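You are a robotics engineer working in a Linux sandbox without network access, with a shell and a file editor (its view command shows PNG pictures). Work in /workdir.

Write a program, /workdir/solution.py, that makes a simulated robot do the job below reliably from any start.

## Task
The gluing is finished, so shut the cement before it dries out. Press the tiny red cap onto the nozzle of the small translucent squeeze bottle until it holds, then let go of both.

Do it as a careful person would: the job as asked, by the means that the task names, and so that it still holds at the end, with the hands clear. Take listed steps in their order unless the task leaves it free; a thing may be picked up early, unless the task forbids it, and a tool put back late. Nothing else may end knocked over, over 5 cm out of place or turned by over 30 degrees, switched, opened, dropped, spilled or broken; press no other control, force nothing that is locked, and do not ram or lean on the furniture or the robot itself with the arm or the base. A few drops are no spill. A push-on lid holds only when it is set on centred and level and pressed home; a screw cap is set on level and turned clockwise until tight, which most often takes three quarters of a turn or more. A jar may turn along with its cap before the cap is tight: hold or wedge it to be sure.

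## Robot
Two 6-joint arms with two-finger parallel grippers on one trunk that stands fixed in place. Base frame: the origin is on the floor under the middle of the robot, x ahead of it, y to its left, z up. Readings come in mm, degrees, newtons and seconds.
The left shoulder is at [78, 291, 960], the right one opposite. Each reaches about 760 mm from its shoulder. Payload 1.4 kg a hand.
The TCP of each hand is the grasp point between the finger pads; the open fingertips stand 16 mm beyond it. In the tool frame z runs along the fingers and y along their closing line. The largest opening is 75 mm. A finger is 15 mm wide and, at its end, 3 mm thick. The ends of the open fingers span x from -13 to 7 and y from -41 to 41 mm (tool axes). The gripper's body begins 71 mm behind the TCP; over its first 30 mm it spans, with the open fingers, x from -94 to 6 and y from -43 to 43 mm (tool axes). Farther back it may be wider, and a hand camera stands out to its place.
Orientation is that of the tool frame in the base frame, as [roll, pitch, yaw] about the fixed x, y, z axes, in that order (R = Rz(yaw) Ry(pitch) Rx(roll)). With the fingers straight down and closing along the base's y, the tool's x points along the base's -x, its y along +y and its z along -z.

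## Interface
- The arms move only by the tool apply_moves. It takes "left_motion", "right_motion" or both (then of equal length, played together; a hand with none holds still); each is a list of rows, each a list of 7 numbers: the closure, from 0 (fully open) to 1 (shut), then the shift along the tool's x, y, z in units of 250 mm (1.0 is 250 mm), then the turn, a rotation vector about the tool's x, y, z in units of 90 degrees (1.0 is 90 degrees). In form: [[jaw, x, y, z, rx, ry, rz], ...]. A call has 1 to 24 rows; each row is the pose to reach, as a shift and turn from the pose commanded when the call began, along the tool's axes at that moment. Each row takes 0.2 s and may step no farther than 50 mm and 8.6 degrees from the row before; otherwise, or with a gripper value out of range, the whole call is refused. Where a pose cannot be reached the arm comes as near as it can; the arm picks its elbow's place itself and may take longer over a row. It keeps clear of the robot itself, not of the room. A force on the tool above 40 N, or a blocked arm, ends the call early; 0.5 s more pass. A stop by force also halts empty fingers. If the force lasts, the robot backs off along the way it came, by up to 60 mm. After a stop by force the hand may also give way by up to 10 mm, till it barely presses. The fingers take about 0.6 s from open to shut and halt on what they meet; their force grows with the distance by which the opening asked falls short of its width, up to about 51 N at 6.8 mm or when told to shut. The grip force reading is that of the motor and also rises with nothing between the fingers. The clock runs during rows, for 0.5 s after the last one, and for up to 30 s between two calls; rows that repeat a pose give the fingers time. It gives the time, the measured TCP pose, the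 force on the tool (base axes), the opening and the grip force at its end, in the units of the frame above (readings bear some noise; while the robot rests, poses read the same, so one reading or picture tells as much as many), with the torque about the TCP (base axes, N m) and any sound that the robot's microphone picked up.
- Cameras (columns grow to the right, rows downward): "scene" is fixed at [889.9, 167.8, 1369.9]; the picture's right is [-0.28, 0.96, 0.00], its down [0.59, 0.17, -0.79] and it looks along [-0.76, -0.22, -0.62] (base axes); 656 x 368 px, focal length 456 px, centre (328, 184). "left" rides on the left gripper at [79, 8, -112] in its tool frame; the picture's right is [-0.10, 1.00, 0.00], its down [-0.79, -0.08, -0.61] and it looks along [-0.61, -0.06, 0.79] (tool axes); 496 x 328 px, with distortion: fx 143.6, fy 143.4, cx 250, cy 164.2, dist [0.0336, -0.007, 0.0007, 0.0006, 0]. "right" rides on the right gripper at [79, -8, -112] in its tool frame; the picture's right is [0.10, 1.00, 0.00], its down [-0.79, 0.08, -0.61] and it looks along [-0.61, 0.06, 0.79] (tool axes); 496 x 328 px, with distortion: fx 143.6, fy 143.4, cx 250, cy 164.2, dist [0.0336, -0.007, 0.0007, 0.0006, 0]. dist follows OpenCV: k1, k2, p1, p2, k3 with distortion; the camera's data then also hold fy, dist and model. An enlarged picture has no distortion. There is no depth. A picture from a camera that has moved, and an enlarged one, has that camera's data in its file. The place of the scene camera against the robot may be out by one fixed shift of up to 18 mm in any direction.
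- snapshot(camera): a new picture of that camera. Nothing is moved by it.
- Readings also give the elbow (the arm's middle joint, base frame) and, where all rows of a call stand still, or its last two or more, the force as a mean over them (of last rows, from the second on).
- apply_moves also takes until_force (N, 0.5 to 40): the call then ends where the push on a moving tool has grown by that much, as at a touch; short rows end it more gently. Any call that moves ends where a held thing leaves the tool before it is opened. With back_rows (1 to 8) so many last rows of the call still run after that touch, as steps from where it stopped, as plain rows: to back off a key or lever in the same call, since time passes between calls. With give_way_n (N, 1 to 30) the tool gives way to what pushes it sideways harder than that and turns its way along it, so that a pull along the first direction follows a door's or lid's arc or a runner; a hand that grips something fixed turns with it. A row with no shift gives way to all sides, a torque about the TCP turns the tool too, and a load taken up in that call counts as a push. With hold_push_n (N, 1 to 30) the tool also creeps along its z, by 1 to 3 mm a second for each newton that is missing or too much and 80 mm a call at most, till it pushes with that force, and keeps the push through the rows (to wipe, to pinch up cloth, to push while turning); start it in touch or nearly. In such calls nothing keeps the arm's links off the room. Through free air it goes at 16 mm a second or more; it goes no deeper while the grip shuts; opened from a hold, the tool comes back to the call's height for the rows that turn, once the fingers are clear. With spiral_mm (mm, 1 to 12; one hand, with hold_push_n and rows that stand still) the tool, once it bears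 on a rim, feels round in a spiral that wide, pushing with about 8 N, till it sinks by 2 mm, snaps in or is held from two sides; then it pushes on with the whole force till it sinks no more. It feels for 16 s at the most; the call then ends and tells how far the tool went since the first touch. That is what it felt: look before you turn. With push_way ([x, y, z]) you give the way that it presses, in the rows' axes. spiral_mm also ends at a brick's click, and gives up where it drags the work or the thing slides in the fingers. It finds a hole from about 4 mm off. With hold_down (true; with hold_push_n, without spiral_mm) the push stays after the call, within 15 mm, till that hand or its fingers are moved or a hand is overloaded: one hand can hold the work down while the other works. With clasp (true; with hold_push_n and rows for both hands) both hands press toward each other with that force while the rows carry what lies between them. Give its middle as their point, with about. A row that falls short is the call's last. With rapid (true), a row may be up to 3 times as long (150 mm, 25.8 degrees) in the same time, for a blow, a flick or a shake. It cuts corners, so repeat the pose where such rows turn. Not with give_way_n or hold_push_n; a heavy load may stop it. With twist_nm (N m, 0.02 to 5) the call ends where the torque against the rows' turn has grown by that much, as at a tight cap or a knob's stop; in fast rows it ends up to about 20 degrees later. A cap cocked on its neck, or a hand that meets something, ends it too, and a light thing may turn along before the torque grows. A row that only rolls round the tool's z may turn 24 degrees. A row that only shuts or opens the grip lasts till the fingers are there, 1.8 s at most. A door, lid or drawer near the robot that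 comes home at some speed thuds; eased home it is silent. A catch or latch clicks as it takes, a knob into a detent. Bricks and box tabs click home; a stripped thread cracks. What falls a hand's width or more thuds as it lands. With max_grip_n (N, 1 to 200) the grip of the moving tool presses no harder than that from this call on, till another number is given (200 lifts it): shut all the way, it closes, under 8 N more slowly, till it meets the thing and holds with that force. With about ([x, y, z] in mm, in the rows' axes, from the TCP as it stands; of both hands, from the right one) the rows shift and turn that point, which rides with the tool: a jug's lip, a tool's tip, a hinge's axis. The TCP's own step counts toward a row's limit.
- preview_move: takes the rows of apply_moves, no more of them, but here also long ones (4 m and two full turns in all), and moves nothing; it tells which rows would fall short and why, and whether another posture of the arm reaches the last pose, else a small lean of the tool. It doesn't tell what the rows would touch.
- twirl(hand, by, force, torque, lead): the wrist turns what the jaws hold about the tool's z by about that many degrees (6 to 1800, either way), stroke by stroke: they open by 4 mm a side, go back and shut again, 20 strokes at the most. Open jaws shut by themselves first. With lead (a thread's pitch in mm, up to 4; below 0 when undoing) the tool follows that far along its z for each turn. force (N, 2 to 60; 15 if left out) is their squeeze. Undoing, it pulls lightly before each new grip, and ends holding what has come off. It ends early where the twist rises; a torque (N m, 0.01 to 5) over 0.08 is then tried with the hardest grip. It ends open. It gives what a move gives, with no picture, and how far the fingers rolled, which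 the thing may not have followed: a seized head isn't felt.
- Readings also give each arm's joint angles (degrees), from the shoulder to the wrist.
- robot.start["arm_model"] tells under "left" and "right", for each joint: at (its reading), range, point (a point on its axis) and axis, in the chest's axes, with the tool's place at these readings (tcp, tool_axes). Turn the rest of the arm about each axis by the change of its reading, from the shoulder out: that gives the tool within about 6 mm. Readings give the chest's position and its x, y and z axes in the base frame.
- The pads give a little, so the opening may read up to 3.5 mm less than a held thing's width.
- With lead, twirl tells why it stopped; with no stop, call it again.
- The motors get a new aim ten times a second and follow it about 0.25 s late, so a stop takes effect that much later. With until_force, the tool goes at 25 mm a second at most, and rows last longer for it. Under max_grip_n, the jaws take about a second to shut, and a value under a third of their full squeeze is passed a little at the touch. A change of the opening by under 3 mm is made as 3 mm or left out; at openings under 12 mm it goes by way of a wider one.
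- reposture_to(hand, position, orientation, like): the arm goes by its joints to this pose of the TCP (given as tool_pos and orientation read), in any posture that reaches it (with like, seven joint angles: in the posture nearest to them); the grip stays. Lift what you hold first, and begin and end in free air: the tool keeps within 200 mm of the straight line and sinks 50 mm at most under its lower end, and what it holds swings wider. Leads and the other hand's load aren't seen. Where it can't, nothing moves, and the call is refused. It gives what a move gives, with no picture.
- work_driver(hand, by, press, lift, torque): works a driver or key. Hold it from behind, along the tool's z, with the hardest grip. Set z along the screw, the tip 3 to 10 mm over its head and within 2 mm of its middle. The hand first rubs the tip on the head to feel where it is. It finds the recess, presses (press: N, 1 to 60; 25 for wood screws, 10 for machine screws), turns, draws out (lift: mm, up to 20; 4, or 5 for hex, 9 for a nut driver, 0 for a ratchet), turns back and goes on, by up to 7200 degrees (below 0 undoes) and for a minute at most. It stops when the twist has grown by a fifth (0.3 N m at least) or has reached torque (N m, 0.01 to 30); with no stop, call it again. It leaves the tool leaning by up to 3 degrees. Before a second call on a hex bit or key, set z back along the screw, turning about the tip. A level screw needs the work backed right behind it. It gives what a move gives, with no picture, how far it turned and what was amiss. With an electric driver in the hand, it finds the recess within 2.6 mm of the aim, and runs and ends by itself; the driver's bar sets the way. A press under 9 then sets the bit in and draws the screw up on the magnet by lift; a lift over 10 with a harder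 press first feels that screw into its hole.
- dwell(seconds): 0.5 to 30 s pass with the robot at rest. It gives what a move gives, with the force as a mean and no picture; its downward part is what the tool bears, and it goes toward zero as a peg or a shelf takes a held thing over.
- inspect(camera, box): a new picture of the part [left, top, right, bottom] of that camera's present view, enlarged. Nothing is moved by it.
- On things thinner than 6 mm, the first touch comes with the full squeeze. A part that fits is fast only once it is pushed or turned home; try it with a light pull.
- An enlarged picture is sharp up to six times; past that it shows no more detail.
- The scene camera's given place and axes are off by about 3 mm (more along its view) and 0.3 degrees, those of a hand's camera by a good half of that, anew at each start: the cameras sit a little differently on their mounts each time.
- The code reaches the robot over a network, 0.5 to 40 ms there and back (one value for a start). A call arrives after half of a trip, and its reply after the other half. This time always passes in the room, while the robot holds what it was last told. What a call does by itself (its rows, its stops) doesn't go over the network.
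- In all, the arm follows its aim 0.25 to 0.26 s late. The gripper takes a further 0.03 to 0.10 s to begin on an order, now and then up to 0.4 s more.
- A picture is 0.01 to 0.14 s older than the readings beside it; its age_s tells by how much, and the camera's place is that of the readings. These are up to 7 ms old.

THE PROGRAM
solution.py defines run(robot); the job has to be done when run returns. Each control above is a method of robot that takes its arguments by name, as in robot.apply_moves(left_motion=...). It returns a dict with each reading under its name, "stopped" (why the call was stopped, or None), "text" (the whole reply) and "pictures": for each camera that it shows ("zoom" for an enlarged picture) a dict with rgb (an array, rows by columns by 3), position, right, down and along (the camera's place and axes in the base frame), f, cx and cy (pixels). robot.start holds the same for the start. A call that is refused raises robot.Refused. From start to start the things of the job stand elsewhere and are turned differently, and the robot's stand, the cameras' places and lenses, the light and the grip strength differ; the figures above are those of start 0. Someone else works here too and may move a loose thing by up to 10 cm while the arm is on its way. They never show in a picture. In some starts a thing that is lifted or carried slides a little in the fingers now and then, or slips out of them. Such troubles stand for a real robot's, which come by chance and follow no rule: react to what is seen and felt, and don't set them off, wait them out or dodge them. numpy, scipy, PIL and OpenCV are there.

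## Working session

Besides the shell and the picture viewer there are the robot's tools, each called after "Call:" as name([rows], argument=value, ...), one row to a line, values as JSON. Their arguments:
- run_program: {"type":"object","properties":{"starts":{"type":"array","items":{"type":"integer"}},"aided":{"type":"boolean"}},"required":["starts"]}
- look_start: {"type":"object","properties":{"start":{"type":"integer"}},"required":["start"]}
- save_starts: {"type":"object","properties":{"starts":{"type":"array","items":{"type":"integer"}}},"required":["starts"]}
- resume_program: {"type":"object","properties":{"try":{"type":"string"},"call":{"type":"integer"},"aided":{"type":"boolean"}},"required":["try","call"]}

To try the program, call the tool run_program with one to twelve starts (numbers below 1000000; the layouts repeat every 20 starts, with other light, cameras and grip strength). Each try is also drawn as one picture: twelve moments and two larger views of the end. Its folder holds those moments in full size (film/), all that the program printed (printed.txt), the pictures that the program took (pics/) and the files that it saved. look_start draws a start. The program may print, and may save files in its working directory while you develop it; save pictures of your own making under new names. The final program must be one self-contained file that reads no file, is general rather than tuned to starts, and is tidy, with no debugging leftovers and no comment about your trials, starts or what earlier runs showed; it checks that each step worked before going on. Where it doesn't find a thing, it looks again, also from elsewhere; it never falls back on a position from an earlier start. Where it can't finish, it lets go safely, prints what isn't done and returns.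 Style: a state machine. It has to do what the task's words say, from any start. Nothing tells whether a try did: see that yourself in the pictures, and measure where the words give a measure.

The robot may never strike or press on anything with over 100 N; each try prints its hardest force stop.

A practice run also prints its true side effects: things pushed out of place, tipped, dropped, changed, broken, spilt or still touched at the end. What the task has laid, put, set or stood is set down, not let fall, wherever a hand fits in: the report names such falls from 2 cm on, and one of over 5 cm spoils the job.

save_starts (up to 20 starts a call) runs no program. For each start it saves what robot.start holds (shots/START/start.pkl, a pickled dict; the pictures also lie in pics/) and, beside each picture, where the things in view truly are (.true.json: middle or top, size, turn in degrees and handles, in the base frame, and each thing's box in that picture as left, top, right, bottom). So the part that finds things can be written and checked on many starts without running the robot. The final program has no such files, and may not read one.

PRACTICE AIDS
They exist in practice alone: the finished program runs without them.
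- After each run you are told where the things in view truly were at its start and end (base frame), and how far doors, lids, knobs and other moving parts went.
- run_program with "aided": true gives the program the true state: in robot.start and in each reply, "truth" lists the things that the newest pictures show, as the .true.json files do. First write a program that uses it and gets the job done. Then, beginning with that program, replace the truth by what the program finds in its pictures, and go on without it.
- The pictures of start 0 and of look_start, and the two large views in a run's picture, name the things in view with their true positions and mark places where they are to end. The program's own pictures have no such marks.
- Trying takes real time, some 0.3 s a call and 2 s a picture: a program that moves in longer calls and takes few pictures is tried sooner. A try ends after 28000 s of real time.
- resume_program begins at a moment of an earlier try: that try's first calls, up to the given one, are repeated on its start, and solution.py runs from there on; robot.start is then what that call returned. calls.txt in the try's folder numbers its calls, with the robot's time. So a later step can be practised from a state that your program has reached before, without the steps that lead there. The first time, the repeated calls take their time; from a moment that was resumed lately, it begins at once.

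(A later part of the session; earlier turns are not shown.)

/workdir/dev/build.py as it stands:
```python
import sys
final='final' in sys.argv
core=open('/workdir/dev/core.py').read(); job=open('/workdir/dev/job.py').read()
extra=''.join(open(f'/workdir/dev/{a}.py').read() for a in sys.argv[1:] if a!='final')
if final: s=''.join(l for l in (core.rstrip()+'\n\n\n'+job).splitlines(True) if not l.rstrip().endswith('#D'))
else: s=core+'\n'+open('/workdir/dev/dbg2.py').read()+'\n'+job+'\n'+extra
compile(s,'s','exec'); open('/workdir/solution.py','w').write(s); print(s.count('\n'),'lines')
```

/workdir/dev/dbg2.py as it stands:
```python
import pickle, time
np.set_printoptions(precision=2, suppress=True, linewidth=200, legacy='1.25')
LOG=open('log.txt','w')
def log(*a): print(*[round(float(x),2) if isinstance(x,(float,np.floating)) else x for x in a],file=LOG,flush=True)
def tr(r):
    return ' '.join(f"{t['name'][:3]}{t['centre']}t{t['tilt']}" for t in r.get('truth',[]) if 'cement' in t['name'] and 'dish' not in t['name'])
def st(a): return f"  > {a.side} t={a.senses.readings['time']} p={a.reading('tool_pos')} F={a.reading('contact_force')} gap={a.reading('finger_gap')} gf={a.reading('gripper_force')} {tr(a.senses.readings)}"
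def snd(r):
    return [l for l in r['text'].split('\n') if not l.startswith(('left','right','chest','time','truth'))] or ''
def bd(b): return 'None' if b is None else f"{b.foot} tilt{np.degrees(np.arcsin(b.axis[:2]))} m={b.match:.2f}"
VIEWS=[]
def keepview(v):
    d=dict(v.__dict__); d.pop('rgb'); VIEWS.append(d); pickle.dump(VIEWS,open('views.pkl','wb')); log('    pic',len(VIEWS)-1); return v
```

```bash
cd /workdir; wc -l dev/core.py dev/job.py; python3 dev/build.py final; wc -l solution.py; grep -n '#D\|log(' solution.py | head; awk 'length>120' solution.py | wc -l
```

```text
  631 dev/core.py
  682 dev/job.py
 1313 total
1286 lines
1286 solution.py
143:        return np.log((self.rgb[..., 0] + 10) / (self.rgb[..., 1] + 10))
146:        return np.log((self.rgb[..., 2] + 15) / (self.rgb[..., 0] + 15))
149:        return np.log(self.rgb[..., :2].mean(-1) + 10)
0
```

```bash
cd /workdir; sed -n 1,330p solution.py
```

```text
"""Presses the red cap onto the nozzle of the cement bottle.

One hand (the worker) takes the cap, while the other hand's camera (the watcher) looks at the nozzle from the side.
Cap and bottle are measured by fitting their silhouettes to enlarged pictures. The job is a state machine:

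    survey -> plan -> approach -> grasp -> carry -> watch -> align -> insert -> press -> release -> verify -> retire

A step that fails its check leads to recover, and from there back to survey, by way of withdraw, put_down or release
where the cap is still in the hand. When nothing helps, give_up lets go safely.
"""
import itertools

import cv2
import numpy as np
from scipy.ndimage import gaussian_filter1d
from scipy.spatial.transform import Rotation

UP = np.array([0.0, 0.0, 1.0])
TABLE_Z = 750.0
TRAVEL_Z = TABLE_Z + 140
WORK_AREA = np.array([500.0, 0.0, TABLE_Z])  # the middle of what is searched
RIM_HEIGHT = 20.0   # of the tray
HOLD_GAP = 5.2      # the opening that holds the cap firmly without the full squeeze
FREE_HEIGHT = 7.0   # so much of a held cap shows below the fingers
HOVER = 5.0         # how high the cap's mouth is lined up over the nozzle
SEAT_DEPTH = 4.8    # how far the nozzle reaches into a cap that is home
MOST_SETBACKS = 14

# Profiles of the two round things: (radius, height) in mm, from the foot up.
CAP = np.array([[0, 0], [4.54, 0], [4.54, 1.78], [3.95, 3.16], [3.34, 11.15], [2.59, 12.24], [0, 12.24]])
BOTTLE = np.array([[0, 0], [19.5, 0], [20.9, 1.2], [20.9, 44.5], [18.1, 52.2], [14.2, 56.1], [8.5, 59.5],
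                   [9.5, 59.51], [9.5, 66.0], [8.3, 66.05], [3.5, 72.4], [2.4, 82.6], [0, 82.6]])
BOTTLE_HEIGHT = BOTTLE[-1, 1]
LYING_SLOPE, LYING_HEIGHT = 0.128, 4.7  # how a cap on its side slopes, and how high its mouth is then

# The arm: joint stiffness (N m / rad), and a detour (degrees) that brings every joint in from one side.
STIFFNESS = np.array([80.0, 80.0, 80.0, 10.0, 10.0, 10.0])
DETOUR = np.array([0.8, -2.5, 2.5, -3.0, 1.5, 1.5])
TRAIL = np.array([0.23, -0.6, 0.55, -0.4, 0.35, 0.35])
SHOULDER = np.eye(6)[1]
LEAST_BEND = 27.0

# The hand in the tool's axes: the outline of an open finger, the fingertip's two corners, and
# balls (x, y, z, radius) that cover the nearly shut fingers, the body, the camera's strut and the camera.
OPENING = 75.0
FINGER = np.array([[0, 48.0, 0], [6.5, 40.2, 13.7], [6.6, 37.5, 14], [-3.2, 37.65, 16.4], [-22, 38.45, 1]])
CORNER, FAR_CORNER = np.array([6.5, 0, 14]), np.array([-3.2, 0, 16.4])
HAND = np.array([[x, side * y, z, radius] for side in (1, -1) for x, y, z, radius in (
    (1, 13, 9, 7), (-6, 15, -4, 13), (-12, 20, -24, 19), (-20, 24, -48, 27), (-18, 28, -85, 28), (-68, 28, -85, 30),
    (-44, 0, -130, 36), (5, 4, -122, 12), (30, 4, -122, 12), (55, 4, -122, 12), (88, 8, -120, 22))])


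class Setback(Exception):
    """A step didn't work out."""


def unit(v):
    v = np.asarray(v, float)
    return v / np.linalg.norm(v, axis=-1, keepdims=True)


def turn(rotvec):
    return Rotation.from_rotvec(rotvec).as_matrix()


def turn_between(a, b):
    """The smallest rotation that takes direction a to direction b."""
    c = np.cross(a, b)
    s = np.linalg.norm(c)
    return turn(c / s * np.arctan2(s, np.dot(a, b))) if s > 1e-9 else np.eye(3)


def angle_between(a, b):
    return np.degrees(np.arccos(np.clip(np.dot(unit(a), unit(b)), -1, 1)))


def eased(rows):
    """Shares of a way, one for each of at least so many rows, that gather and lose speed gently."""
    return list((1 - np.cos(np.linspace(0, np.pi, int(rows) + 2)[1:])) / 2)


def heading_vector(heading):
    return np.array([np.cos(np.radians(heading)), np.sin(np.radians(heading)), 0.0])


def heading_of(v):
    return np.degrees(np.arctan2(v[1], v[0]))


def hand_axes(heading, lean):
    """Tool axes with a level closing line and the fingers leaning from straight down toward heading."""
    return turn(UP * np.radians(heading)) @ turn([0, -np.radians(lean), 0]) @ np.diag([-1.0, 1.0, -1.0])


class View:
    """One picture with its camera's geometry."""

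    def __init__(self, picture, position, axes):
        self.rgb = picture["rgb"].astype(np.float32)
        self.position, self.axes = np.array(position, float), axes
        self.f = np.array([picture["f"], picture.get("fy", picture["f"])])
        self.centre = np.array([picture["cx"], picture["cy"]]) - 0.5
        self.dist = picture.get("dist")
        self.size = np.array(self.rgb.shape[1::-1])

    def project(self, points):
        d = (np.asarray(points, float) - self.position) @ self.axes.T
        depth = np.maximum(d[..., 2], 1.0)
        x, y = d[..., 0] / depth, d[..., 1] / depth
        if self.dist is not None:
            k1, k2, p1, p2, k3 = self.dist
            r2 = np.minimum(x * x + y * y, 5.0)
            k = 1 + r2 * (k1 + r2 * (k2 + r2 * k3))
            x, y = x * k + 2 * p1 * x * y + p2 * (r2 + 2 * x * x), y * k + p1 * (r2 + 2 * y * y) + 2 * p2 * x * y
        return np.stack([x, y], -1) * self.f + self.centre

    def ray(self, pixel):
        xy = (np.asarray(pixel, float) - self.centre) / self.f
        if self.dist is not None:
            xy = cv2.undistortPoints(xy.reshape(-1, 1, 2), np.eye(3), np.array(self.dist, float)).reshape(xy.shape)
        return unit(np.concatenate([xy, np.ones(xy.shape[:-1] + (1,))], -1) @ self.axes)

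    def depth(self, points):
        return (np.asarray(points, float) - self.position) @ self.axes[2]

    def scale(self, point):
        """Pixels per mm at that point."""
        return self.f[0] / self.depth(point)

    def at_depth(self, pixel, point):
        """The place seen at pixel that lies as deep in the view as point."""
        ray = self.ray(pixel)
        return self.position + ray * self.depth(point) / (ray @ self.axes[2])

    def at_height(self, pixel, z):
        ray = self.ray(pixel)
        return self.position + ray * ((z - self.position[2]) / np.minimum(ray[..., 2:], -1e-3))

    def shows(self, pixels, margin=0):
        return ((pixels >= margin) & (pixels <= self.size - 1 - margin)).all(-1)

    def redness(self):
        return np.log((self.rgb[..., 0] + 10) / (self.rgb[..., 1] + 10))

    def blueness(self):
        return np.log((self.rgb[..., 2] + 15) / (self.rgb[..., 0] + 15))

    def brightness(self):
        return np.log(self.rgb[..., :2].mean(-1) + 10)


def sample(image, pixels):
    """The image's values at any array of pixels."""
    count = pixels.size // 2
    grid = np.resize(pixels.astype(np.float32), (count // 1024 + 1, 1024, 2))
    values = cv2.remap(image, grid, None, cv2.INTER_LINEAR, borderMode=cv2.BORDER_REPLICATE)
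    return values.reshape(-1, *image.shape[2:])[:count].reshape(pixels.shape[:-1] + image.shape[2:])


class Camera:
    """The scene camera, or the one that rides on an arm."""

    def __init__(self, robot, name, arm=None):
        self.robot, self.name, self.arm = robot, name, arm
        self.first = robot.start["pictures"][name]
        self.position = np.array(self.first["position"], float)
        self.axes = np.array([self.first[k] for k in ("right", "down", "along")], float)
        if arm:
            p, R = arm.pose()
            self.position, self.axes = R.T @ (self.position - p), self.axes @ R

    def view(self, picture):
        if self.arm is None:
            return View(picture, self.position, self.axes)
        p, R = self.arm.pose()
        return View(picture, p + R @ self.position, self.axes @ R.T)

    def look(self):
        self.last = self.view(self.robot.snapshot(camera=self.name)["pictures"][self.name])
        return self.last

    def zoom(self, point, span):
        """An enlarged view, about span mm high, around point; None if the camera doesn't face it."""
        whole = self.view(self.first)
        pixel = whole.project(point)
        if whole.depth(point) < 20 or not whole.shows(pixel, -8):
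            return None
        height = span * whole.f[0] * np.linalg.norm(point - whole.position) / whole.depth(point) ** 2
        box = np.round(whole.size * np.clip(height / whole.size[1], 1 / 8, 1)).astype(int)
        corner = np.clip(np.round(pixel - box / 2).astype(int), 0, whole.size - box)
        reply = self.robot.inspect(camera=self.name, box=[int(v) for v in (*corner, *(corner + box))])
        self.last = self.view(reply["pictures"]["zoom"])
        return self.last


def outline(profile, foot, axis, eye, step):
    """Silhouette of a round body as seen from eye: points, their normals and their heights."""
    to_eye = eye - foot
    eye_z = to_eye @ axis
    eye_r = max(np.linalg.norm(to_eye - eye_z * axis), 1e-6)
    ex = (to_eye - eye_z * axis) / eye_r
    ey = np.cross(axis, ex)
    edges = np.diff(profile, axis=0)
    slope = np.arctan2(-edges[:, 0], edges[:, 1])
    rows = []
    for i, edge in enumerate(edges):
        if abs(np.cos(slope[i])) > 1e-3:
            n = max(1, int(np.linalg.norm(edge) / step))
            r, z = (profile[i] + ((np.arange(n) + 0.5) / n)[:, None] * edge).T
            cosine = (r + np.tan(slope[i]) * (z - eye_z)) / eye_r
            for side in (1, -1):
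                phi = side * np.arccos(np.clip(cosine, -1, 1))
                rows.append(np.c_[r, z, phi, np.full(n, slope[i])][abs(cosine) < 1])
        if i + 1 < len(edges) and slope[i + 1] > slope[i]:
            r, z = profile[i + 1]
            n = max(8, int(2 * np.pi * r / step))
            phi = ((np.arange(n) + 0.5) / n * 2 - 1) * np.pi
            tilt = np.arctan((eye_r * np.cos(phi) - r) / (z - eye_z + 1e-9))
            rows.append(np.c_[np.full(n, r), np.full(n, z), phi, tilt][(tilt > slope[i]) & (tilt < slope[i + 1])])
    r, z, phi, tilt = np.vstack(rows).T
    outward = np.cos(phi)[:, None] * ex + np.sin(phi)[:, None] * ey
    points = foot + r[:, None] * outward + z[:, None] * axis
    normals = np.cos(tilt)[:, None] * outward + np.sin(tilt)[:, None] * axis
    reach = 2.2 * profile[:, 0].max() + 0.5 * profile[-1, 1]
    along = np.linspace(-reach, reach, 61)[None, :, None] * unit(points - eye)[:, None]
    probe = (points + normals * 0.01 * profile[:, 0].max() - foot)[:, None] + along
    probe_z = probe @ axis
    probe_r = np.sqrt(np.maximum((probe ** 2).sum(-1) - probe_z ** 2, 0))
    free = ~(probe_r < np.interp(probe_z, profile[1:-1, 1], profile[1:-1, 0], left=0, right=0)).any(1)
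    return points[free], normals[free], z[free]


class Body:
    """Pose of a round body, with the share of its silhouette that a picture confirmed."""

    def __init__(self, profile, foot, axis=UP, match=0.0):
        self.profile, self.foot, self.axis, self.match = profile, np.array(foot, float), unit(axis), match

    @property
    def top(self):
        return self.foot + self.axis * self.profile[-1, 1]

    @property
    def middle(self):
        return (self.foot + self.top) / 2

    def moved(self, shift, rotation=np.eye(3)):
        return Body(self.profile, rotation @ self.foot + shift, rotation @ self.axis, self.match)

    def shifted(self, view, pixels, match):
        """The body moved across the view by so many pixels."""
        shift = view.at_depth(view.project(self.middle) + pixels, self.middle) - self.middle
        return Body(self.profile, self.foot + shift, self.axis, match)

    def outline(self, view, spacing=2.0):
        points, normals, heights = outline(self.profile, self.foot, self.axis, view.position,
                                           spacing / view.scale(self.middle))
        return points, normals, heights, view.project(points), unit((normals @ view.axes.T)[:, :2])


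def fit_silhouette(view, body, edge_strength, floor, widths, roll_sd=0.1, pitch_sd=0.1, range_sd=10.0,
                   below=np.inf, pin=None):
    """Moves body till its silhouette lies on the picture's edges, searching widths (pixels) in turn.

    The sd's tell how far it may roll in the picture, pitch toward the camera (radians) and shift along the sight (mm).
    Only the part below that height counts, and the body's top is held to the pixel pin."""
    start = body
    for width in widths:
        points, normals, heights, pixels, across = body.outline(view)
        use = view.shows(pixels, 3) & (heights < below)
        if use.sum() < 12:
            return Body(body.profile, body.foot, body.axis)
        points, normals, heights, pixels, across = (a[use] for a in (points, normals, heights, pixels, across))
        steps = np.arange(-width - 3, width + 3.01, 0.5)
        strength = edge_strength(pixels[:, None] + steps[None, :, None] * across[:, None], heights)[:, 4:-4]
        steps = steps[4:-4]
        best = (strength * (1 - 0.3 * (steps / (width + 1)) ** 2))[:, 1:-1].argmax(1) + 1
        before, peak, after = (strength[np.arange(len(best)), best + k] for k in (-1, 0, 1))
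        offset = steps[best] + 0.25 * np.clip((before - after) / np.minimum(before - 2 * peak + after, -1e-9), -1, 1)
        gain = view.scale(points) / np.linalg.norm((normals @ view.axes.T)[:, :2], axis=1)
        pivot = body.middle
        rows = np.c_[normals, np.cross(points - pivot, normals)] * gain[:, None]
        sight = unit(pivot - view.position)
        aside = unit(np.cross(body.axis, sight))
        turns = np.array([np.cross(aside, body.axis) / roll_sd, aside / pitch_sd, body.axis * 100])
        prior = np.vstack([np.r_[sight, 0, 0, 0] / range_sd, np.c_[np.zeros((3, 3)), turns]])
        wanted = np.r_[(start.middle - pivot) @ sight / range_sd, turns @ np.cross(body.axis, start.axis)]
        if pin is not None:
            ways = np.cross(view.ray(pin), view.axes[:2])
            firm = 4 * view.scale(body.top)
            prior = np.vstack([prior, np.c_[ways, np.cross(body.top - pivot, ways)] * firm])
            wanted = np.r_[wanted, ways @ (view.position - body.top) * firm]
        found, change = peak > floor, np.zeros(6)
        for spread in (0.6 * width, 0.3 * width, 0.2 * width):
            weight = found / (1 + ((offset - rows @ change) / max(spread, 0.5)) ** 2) ** 2
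            change = np.linalg.solve(rows.T @ (rows * weight[:, None]) + prior.T @ prior + 1e-3 * np.eye(6),
                                     rows.T @ (weight * offset) + prior.T @ wanted)
        match = np.mean(found & (abs(offset - rows @ change) < 1.2))
        axis = turn(change[3:]) @ body.axis
        body = Body(body.profile, pivot + change[:3] - axis * body.profile[-1, 1] / 2, axis, match)
    return body


def fit_cap(view, cap, widths=(8, 5, 3, 2, 2), shaded=False, **options):
    """Fits the cap's silhouette. Between the fingers it is shaded, and there its hue tells more than its colour."""
    red, green = view.rgb[..., 0], view.rgb[..., 1]
    colour, hue, bright = red - green * min(np.median(red / (green + 1)), 1.3), view.redness(), view.brightness()

    def edge_strength(pixels, heights):
        share = sample(colour, pixels)
        share /= np.maximum(share.max(1, keepdims=True), 20)
        slopes = gaussian_filter1d([share, sample(hue, pixels), sample(bright, pixels)], 2.0, axis=2, order=1)
        heights = heights[:, None] * shaded
        return np.where(heights < 3, -slopes[0], -slopes[1]) + np.where(heights > 11.5, abs(slopes[2]), 0)

    return fit_silhouette(view, cap, edge_strength, 0.03, widths, **options)


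def fit_bottle(view, bottle, reach=(3, 2.5, 1.5, 1, 0.7), **options):
    """Fits the bottle's silhouette, searching so many mm in turn. Its edge shows as a change of shade or of tint."""
    blue, bright = view.blueness(), view.brightness()

    def edge_strength(pixels, heights):
        tint = gaussian_filter1d(sample(blue, pixels), 2.0, axis=1, order=1)
        shade = gaussian_filter1d(sample(bright, pixels), 1.6, axis=1, order=1)
        return np.hypot(shade, 3 * np.minimum(tint, 0))

    widths = np.maximum(np.array(reach) * view.scale(bottle.middle), 2)
    return fit_silhouette(view, bottle, edge_strength, 0.006, widths, **options)
```

```bash
cd /workdir; sed -n 330,680p solution.py
```

```text
def bore_contrast(view, tip, axis):
    """For each pixel, how much darker a nozzle's bore there is than its rim: at the least, and in the mean."""
    first = unit(np.cross(axis, [1.0, 0.3, 0.1]))
    spread = np.c_[view.project(tip + first), view.project(tip + np.cross(axis, first))] - view.project(tip)[:, None]
    half = int(np.ceil(2.6 * np.linalg.norm(spread, axis=1).max())) + 1
    fine = (np.arange((2 * half + 1) * 4) + 0.5) / 4 - half - 0.5
    face = np.stack(np.meshgrid(fine, fine), -1) @ np.linalg.pinv(spread).T
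    radius, angle = np.linalg.norm(face, axis=-1), np.arctan2(face[..., 1], face[..., 0])
    bright = view.brightness()

    def mean_over(mask):
        kernel = cv2.resize(mask.astype(np.float32), (2 * half + 1,) * 2, interpolation=cv2.INTER_AREA)
        return cv2.filter2D(bright, -1, kernel / max(kernel.sum(), 1e-6))

    bore = mean_over(radius < 1.25)
    rim = [mean_over((radius > 1.6) & (radius < 2.3) & (np.cos(angle - k * np.pi / 3) > 0.866)) for k in range(6)]
    return np.min(rim, 0) - bore, np.mean(rim, 0) - bore


def find_bore(view, tip, axis, within):
    """The pixel of the nozzle's bore, no farther than within mm from where tip shows, and its contrast."""
    least, mean = bore_contrast(view, tip, axis)
    grid = np.stack(np.meshgrid(*map(np.arange, view.size)), -1)
    near = np.linalg.norm(grid - view.project(tip), axis=-1) < within * view.scale(tip)
    score = np.where(near & view.shows(grid, 4), least + mean, -1.0)
    peak = np.array(np.unravel_index(score.argmax(), score.shape))[::-1]
    close = np.linalg.norm(grid - peak, axis=-1) < 1.2 * view.scale(tip) + 1
    weight = np.maximum(mean - 0.7 * mean[peak[1], peak[0]], 0) * close + 1e-9 * close
    return (grid * weight[..., None]).sum((0, 1)) / weight.sum(), score.max() / 2


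def spot_bottles(view, around, within, step):
    """Places on the table where a bluish body of the bottle's shape stands, the best first."""
    ticks = np.arange(-within, within + 0.1, step)
    feet = around + np.stack(np.meshgrid(ticks, ticks, [0]), -1)[:, :, 0]
    near = unit((view.position - feet) * [1, 1, 0])
    across = np.cross(UP, near)
    blur = max(0.6, 1.2 * view.scale(around))
    blue = cv2.GaussianBlur(view.blueness(), (0, 0), blur)
    bright = cv2.GaussianBlur(view.brightness(), (0, 0), blur)

    def at(image, ahead, aside, up):
        return sample(image, view.project(feet + ahead * near + aside * across + up * UP))

    pairs = [((0, 16 * s, z), (0, 26 * s, z)) for s in (1, -1) for z in (6, 18, 30, 42)]
    pairs += [((15 * c, 15 * s, 2), (27 * c, 27 * s, 0)) for c, s in ((1, 0), (0.7, 0.7), (0.7, -0.7))]
    rim = np.mean([np.clip((at(blue, *a) - at(blue, *b)) / 0.06, -1, 1) for a, b in pairs], 0)
    collar = np.clip((at(bright, 0, 0, 67) - at(bright, 15, 0, 20)) / 0.2, -1, 1)
    score = np.where(view.shows(view.project(feet + 30 * UP)) & (view.depth(feet) > 50), 0.75 * rim + 0.25 * collar, -1)
    score = cv2.GaussianBlur(score, (0, 0), 2.0 / step)
    peaks = (score == cv2.dilate(score, np.ones((int(15 / step) * 2 + 1,) * 2))) & (score > 0.3)
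    order = np.argsort(-score[peaks])
    return list(zip(feet[peaks][order], score[peaks][order]))


def shift_grid(reach, step):
    ticks = np.arange(-reach, reach + 0.1, step)
    return np.stack(np.meshgrid(ticks, ticks), -1).reshape(-1, 1, 2)


def spot_outline(view, body, within, rough=False):
    """The body shifted across the view, by up to within mm, to where the picture's edges best run along its outline.

    A rough guess is also tried nearer and farther, and rolled about the line of sight."""
    scale, tensor = view.scale(body.middle), 0
    for channel in (view.brightness(), 2 * view.blueness()):
        down, right = np.gradient(cv2.GaussianBlur(channel, (0, 0), max(0.8, 0.4 * scale)) * scale)
        tensor = tensor + np.stack([right ** 2 - down ** 2, 2 * right * down, right ** 2 + down ** 2], -1)
    tensor = cv2.GaussianBlur(tensor, (0, 0), 0.6 * scale)
    direction = tensor[..., :2] / (tensor[..., 2:] + 0.012 ** 2)
    shifts = shift_grid(within * scale, min(1, within / 15) * scale)
    sight, spots = body.middle - view.position, []
    steps = round(within / np.linalg.norm(sight) / 0.06) if rough else 0
    for farther, roll in itertools.product(0.06 * np.arange(-steps, steps + 1), (-0.07, 0, 0.07) if rough else (0,)):
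        axis = turn(unit(sight) * roll) @ body.axis
        trial = Body(body.profile, body.middle + farther * sight - axis * body.profile[-1, 1] / 2, axis)
        pixels, across = trial.outline(view, 2.5 * scale)[3:]
        wanted = np.c_[across[:, 0] ** 2 - across[:, 1] ** 2, 2 * across.prod(1)]
        shown = view.shows(pixels + shifts)
        score = ((sample(direction, pixels + shifts) * wanted).sum(-1) * shown).sum(1)
        score /= np.maximum(shown.sum(1), max(view.shows(pixels).sum(), 20))
        spots.append(trial.shifted(view, shifts[score.argmax(), 0], score.max()))
    return max(spots, key=lambda spot: spot.match)


def spot_held_cap(view, cap, within):
    """The cap shifted across the view, by up to within mm, to where the outline of its free part best encloses red."""
    heights, pixels, across = cap.outline(view, spacing=3.0)[2:]
    use = heights < FREE_HEIGHT
    scale = view.scale(cap.middle)
    red = cv2.GaussianBlur(view.redness(), (0, 0), 0.8)
    shifts = shift_grid(within * scale, 1.0)
    step = max(1.2, 0.35 * scale) * across[use]
    inner, outer = (sample(red, pixels[use] + shifts + s * step) for s in (-1, 1))
    score = (np.clip((inner - outer) / 0.5, 0, 1) * (inner > 0.4) - np.clip((outer - 0.45) / 0.3, 0, 1)).mean(1)
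    return cap.shifted(view, shifts[score.argmax(), 0], score.max())


def spot_tray(view):
    """The outline, at the height of its rim, of the yellow tray; None if it doesn't show."""
    yellow = ((view.blueness() < -0.6) & (abs(view.redness()) < 0.3)).astype(np.uint8)
    patches = cv2.findContours(yellow, cv2.RETR_EXTERNAL, cv2.CHAIN_APPROX_SIMPLE)[0]
    rims = [view.at_height(patch[:, 0], TABLE_Z + RIM_HEIGHT)[:, :2].astype(np.float32) for patch in patches]
    hulls = [hull for hull in map(cv2.convexHull, rims) if 60 ** 2 < cv2.contourArea(hull) < 320 ** 2]
    return max(hulls, key=cv2.contourArea, default=None)


def spot_fingers(view, p, R):
    """How far the open fingertips truly show from where they should, in the tool's axes; None if unclear."""
    bright = cv2.GaussianBlur(view.brightness(), (0, 0), 0.8)
    share = np.linspace(0.05, 0.95, 10)[:, None, None]
    edge = (FINGER[:-1] + share * np.diff(FINGER, axis=0)).transpose(1, 0, 2)
    shifts = shift_grid(7 * view.scale(p), 0.15 * view.scale(p))
    rows, moved = [], []
    for mirror in (1, -1):
        pixels = view.project(p + (edge * [1, mirror, 1]) @ R.T)
        across = np.repeat(unit((pixels[:, -1] - pixels[:, 0]) @ [[0, mirror], [-mirror, 0]]), len(share), axis=0)
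        inner, outer = (sample(bright, pixels.reshape(-1, 2) + shifts + s * across) for s in (-1.2, 1.2))
        score = np.tanh((outer - inner) / 0.6).mean(1)
        if score.max() < 0.2:
            return None
        tip = p + R @ (CORNER + [0, mirror * OPENING / 2, 0])
        rows.append((view.project(tip + R.T) - view.project(tip)).T)
        moved.append(np.average(shifts[:, 0], axis=0, weights=np.maximum(score - 0.85 * score.max(), 0)))
    offset, misfit = np.linalg.lstsq(np.vstack(rows), np.concatenate(moved), rcond=None)[:2]
    return offset if misfit[0] < view.scale(p) ** 2 and np.linalg.norm(offset) < 8 else None


class Senses:
    """The latest readings of both arms, and whether a snap has been heard."""

    def __init__(self, start):
        self.readings, self.snap = start, False

    def note(self, reply):
        self.readings = reply
        self.snap |= any(line.startswith("heard") and "snap" in line for line in reply["text"].splitlines())
        return reply


class Arm:
    """One arm, with its kinematics and the pose last commanded."""

    def __init__(self, robot, senses, side):
        self.robot, self.senses, self.side = robot, senses, side
        model = robot.start["arm_model"][side]
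        self.joints = [i for i, axis in enumerate(model["axis"]) if np.linalg.norm(axis) > 0.5]
        chest, chest_axes = np.array(robot.start["chest position"]), np.array(robot.start["chest axes"])
        self.home = np.array(model["at"])[self.joints]
        self.limits = np.array(model["range"])[self.joints]
        self.points = np.array(model["point"])[self.joints] @ chest_axes + chest
        self.axes = unit(np.array(model["axis"])[self.joints] @ chest_axes)
        self.tcp = np.array(model["tcp"]) @ chest_axes + chest
        self.tool = Rotation.from_matrix((np.array(model["tool_axes"]) @ chest_axes).T).as_matrix()
        self.aim, self.gap, self.sags = self.home.copy(), OPENING, []
        self.camera = Camera(robot, side, self)

    def reading(self, name):
        return np.array(self.senses.readings[f"{self.side}_{name}"], float)

    def pose(self):
        R = Rotation.from_euler("xyz", self.reading("orientation"), degrees=True).as_matrix()
        return self.reading("tool_pos"), R

    def angles(self):
        read = self.reading("joint angles")[self.joints]
        solved = self.solve(*self.pose(), read, margin=-5)
        return read if solved is None else solved

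    def chain(self, q):
        """Tool position and axes, joint points and joint axes at the angles q."""
        R, t, points, axes = np.eye(3), np.zeros(3), [], []
        for point, axis, step in zip(self.points, self.axes, turn(self.axes * np.radians(q - self.home)[:, None])):
            points.append(R @ point + t)
            axes.append(R @ axis)
            R, t = R @ step, t + R @ (point - step @ point)
        return R @ self.tcp + t, R @ self.tool, np.array(points), np.array(axes)

    def solve(self, p, R, seed=None, margin=2.0):
        """Joint angles for a tool pose, or None if it is out of reach."""
        q = np.array(self.aim if seed is None else seed, float)
        for _ in range(40):
            at, axes, points, joint_axes = self.chain(q)
            error = np.r_[p - at, 200 * Rotation.from_matrix(R @ axes.T).as_rotvec()]
            if np.linalg.norm(error) < 0.03:
                return q
            J = np.vstack([np.cross(joint_axes, at - points).T, 200 * joint_axes.T])
            step = np.degrees(np.linalg.solve(J.T @ J + 20 * np.eye(6), J.T @ error))
            new = np.clip(q + step * min(1, 20 / abs(step).max()), *(self.limits + [margin, -margin]).T)
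            if abs(new - q).max() < 1e-3:
                break
            q = new
        return None

    def bearing(self, point):
        return heading_of(point - self.points[0])

    def balls(self, q):
        """Centres and radii of balls that cover the arm and its hand at the angles q."""
        p, R, points, _ = self.chain(q)
        links = np.vstack([np.linspace(a, b, 6) for a, b in zip(points[1:-1], points[2:])])
        return np.vstack([links, p + HAND[:, :3] @ R.T]), np.r_[np.full(len(links), 45.0), HAND[:, 3]]

    def play(self, path):
        """Runs through a list of joint angles, one row each."""
        for first in range(0, len(path), 24):
            part = path[first:first + 24]
            p0, R0 = self.chain(self.aim)[:2]
            rows = []
            for q in part:
                p, R = self.chain(q)[:2]
                rotation = Rotation.from_matrix(R0.T @ R).as_rotvec(degrees=True)
                rows.append([float(v) for v in (1 - self.gap / OPENING, *(R0.T @ (p - p0) / 250), *(rotation / 90))])
            reply = self.senses.note(self.robot.apply_moves(**{self.side + "_motion": rows}))
            self.aim = np.array(part[-1])
            if reply["stopped"] or "out of reach" in reply["text"]:
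                self.hold_still()
                raise Setback(f"the {self.side} arm stopped short")

    def hold_still(self):
        """Makes the pose that the arm has got to the commanded one."""
        self.aim = self.angles()
        p, orientation, like = (self.reading(name).tolist() for name in ("tool_pos", "orientation", "joint angles"))
        self.senses.note(self.robot.reposture_to(hand=self.side, position=p, orientation=orientation, like=like))

    def rows_for(self, path):
        """How many rows it takes to go along a path of joint angles without setting the soft arm swinging."""
        poses = [self.chain(q)[:2] for q in path]
        steps = [max(np.linalg.norm(b[0] - a[0]) / 40, Rotation.from_matrix(a[1].T @ b[1]).magnitude() / 0.12)
                 for a, b in zip(poses, poses[1:])]
        return max(*steps, abs(np.diff(path, axis=0)).max() / 4.5) * len(steps) * np.pi / 2

    def ramp(self, q, pace=1.0):
        """Rows that go straight by the joints to the angles q."""
        rows = self.rows_for(np.linspace(self.aim, q, 9)) / pace
        return [self.aim + share * (q - self.aim) for share in eased(rows)]

    def need(self, p, R, seed=None):
        q = self.solve(p, R, seed)
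        if q is None:
            raise Setback(f"a pose is out of the {self.side} arm's reach")
        return q

    def move(self, q):
        self.sags = []
        for stop in np.linspace(self.aim, q, len(self.ramp(q)) // 20 + 2)[1:]:
            self.play(self.ramp(stop) + [stop] * 2)

    def glide(self, p, R, least_rows=0):
        """Moves the tool along a straight line."""
        p0, R0 = self.chain(self.aim)[:2]
        spin = Rotation.from_matrix(R @ R0.T).as_rotvec()

        def path(shares):
            angles = [self.aim]
            for share in shares:
                angles.append(self.need(p0 + share * (p - p0), turn(share * spin) @ R0, angles[-1]))
            return angles

        self.sags = []
        rows = max(1.3 * self.rows_for(path(np.linspace(0.1, 1, 10))), least_rows)
        self.play(path(eased(rows) + [1, 1])[1:])

    def rise(self, z):
        """Lifts the tool to that height: straight up, drawn in as far as it takes, or else by the shoulder alone."""
        p, R = self.chain(self.aim)[:2]
        if p[2] > z - 1:
            return
        for slant in (0, 0.1, 0.2, 0.35, 0.5):
            way = np.linspace(p, p + (z - p[2]) * (UP - slant * heading_vector(self.bearing(p))), 8)
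            if self.reaches(way[-1], R) is not None and all(self.solve(at, R) is not None for at in way):
                self.glide(way[-1], R)
                return
        lifts = [self.aim - degrees * SHOULDER for degrees in range(1, 45)]
        self.move(next((q for q in lifts if self.chain(q)[0][2] > z), lifts[-1]))

    def reaches(self, p, R):
        """Joint angles for a pose that leaves every joint some play, else None."""
        seed = np.array([self.bearing(p), 55, 60, 40, 90, 0])
        q = self.solve(p, R, seed, margin=5.0)
        return q if q is not None and q[2] > LEAST_BEND else None

    def settle(self, p, R):
        """Comes to rest at a pose with every joint arriving from the same side, allowing for the sag seen there."""
        p = p + (np.mean(self.sags[-4:], axis=0) if self.sags else 0)
        q = self.need(p, R)
        if q[2] < LEAST_BEND:
            raise Setback(f"the {self.side} arm would be too stretched to be steady")
        near = q - TRAIL
        self.play(self.ramp(near + DETOUR, 0.5) + [near + DETOUR * k for k in (1, 0.7, 0.4, 0.15, 0, 0)] + [q, q])
        self.sags.append(p - self.pose()[0])

    def grip(self, gap):
        self.gap = gap
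        self.play([self.aim] * 2)


def red_patches(view, place):
    """Middles of the red patches that have about the cap's size; place tells where a pixel's thing is."""
    red = (cv2.GaussianBlur(view.redness(), (0, 0), 0.7) > 0.45).astype(np.uint8)
    _, _, stats, centres = cv2.connectedComponentsWithStats(red)
    middles = [place(centre) for centre in centres[1:]]
    return [p for p, area in zip(middles, stats[1:, 4]) if 12 < area / view.scale(p) ** 2 < 260]


def standing(body):
    return body.axis[2] > 0.5


def lying(body):
    return abs(body.axis[2]) <= 0.5


def on_nozzle(cap):
    return cap.foot[2] > TABLE_Z + BOTTLE_HEIGHT / 2


def lying_axis(heading):
    """The axis of a cap on its side whose mouth points that way."""
    return -unit(heading_vector(heading) + LYING_SLOPE * UP)


def fit_resting_cap(view, middle, axis, slack):
    """The cap fitted from that pose. Its match is marked down where its tilt is more than slack degrees amiss."""
    cap = fit_cap(view, Body(CAP, middle - axis * CAP[-1, 1] / 2, axis), roll_sd=0.07, pitch_sd=0.07, range_sd=20)
    cap.match -= max(abs(angle_between(cap.axis, UP) - angle_between(axis, UP)) - slack, 0) / 35
    return cap


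def fit_held_cap(view, spot):
    """The cap fitted between the fingers. Being a cone, it may have rolled till it lies flat on either pad."""
    def fit(roll):
        axis = turn(unit(spot.middle - view.position) * roll) @ spot.axis
        cap = Body(CAP, spot.foot + 3 * (spot.axis - axis), axis)
        return fit_cap(view, cap, (6, 4, 3, 2, 2), shaded=True, roll_sd=0.07, pitch_sd=0.001, range_sd=0.3)

    cap = fit(0)
    return cap if cap.match > 0.55 else max(cap, fit(-0.09), fit(0.09), key=lambda other: other.match)


def measure_cap(camera, guess, within, least_match=0.6):
    """The cap within so many mm of guess, however it rests, from an enlarged picture; None if there is none."""
    view = camera.zoom(guess.middle, 2 * within + 20)
    if view is None:
        return None
    middles = red_patches(view, lambda pixel: view.at_depth(pixel, guess.middle))
    slack = 9 if camera.arm else 2
    for middle in sorted(middles, key=lambda p: np.linalg.norm(p - guess.middle))[:3]:
        cap = fit_resting_cap(view, middle, guess.axis, slack)
```

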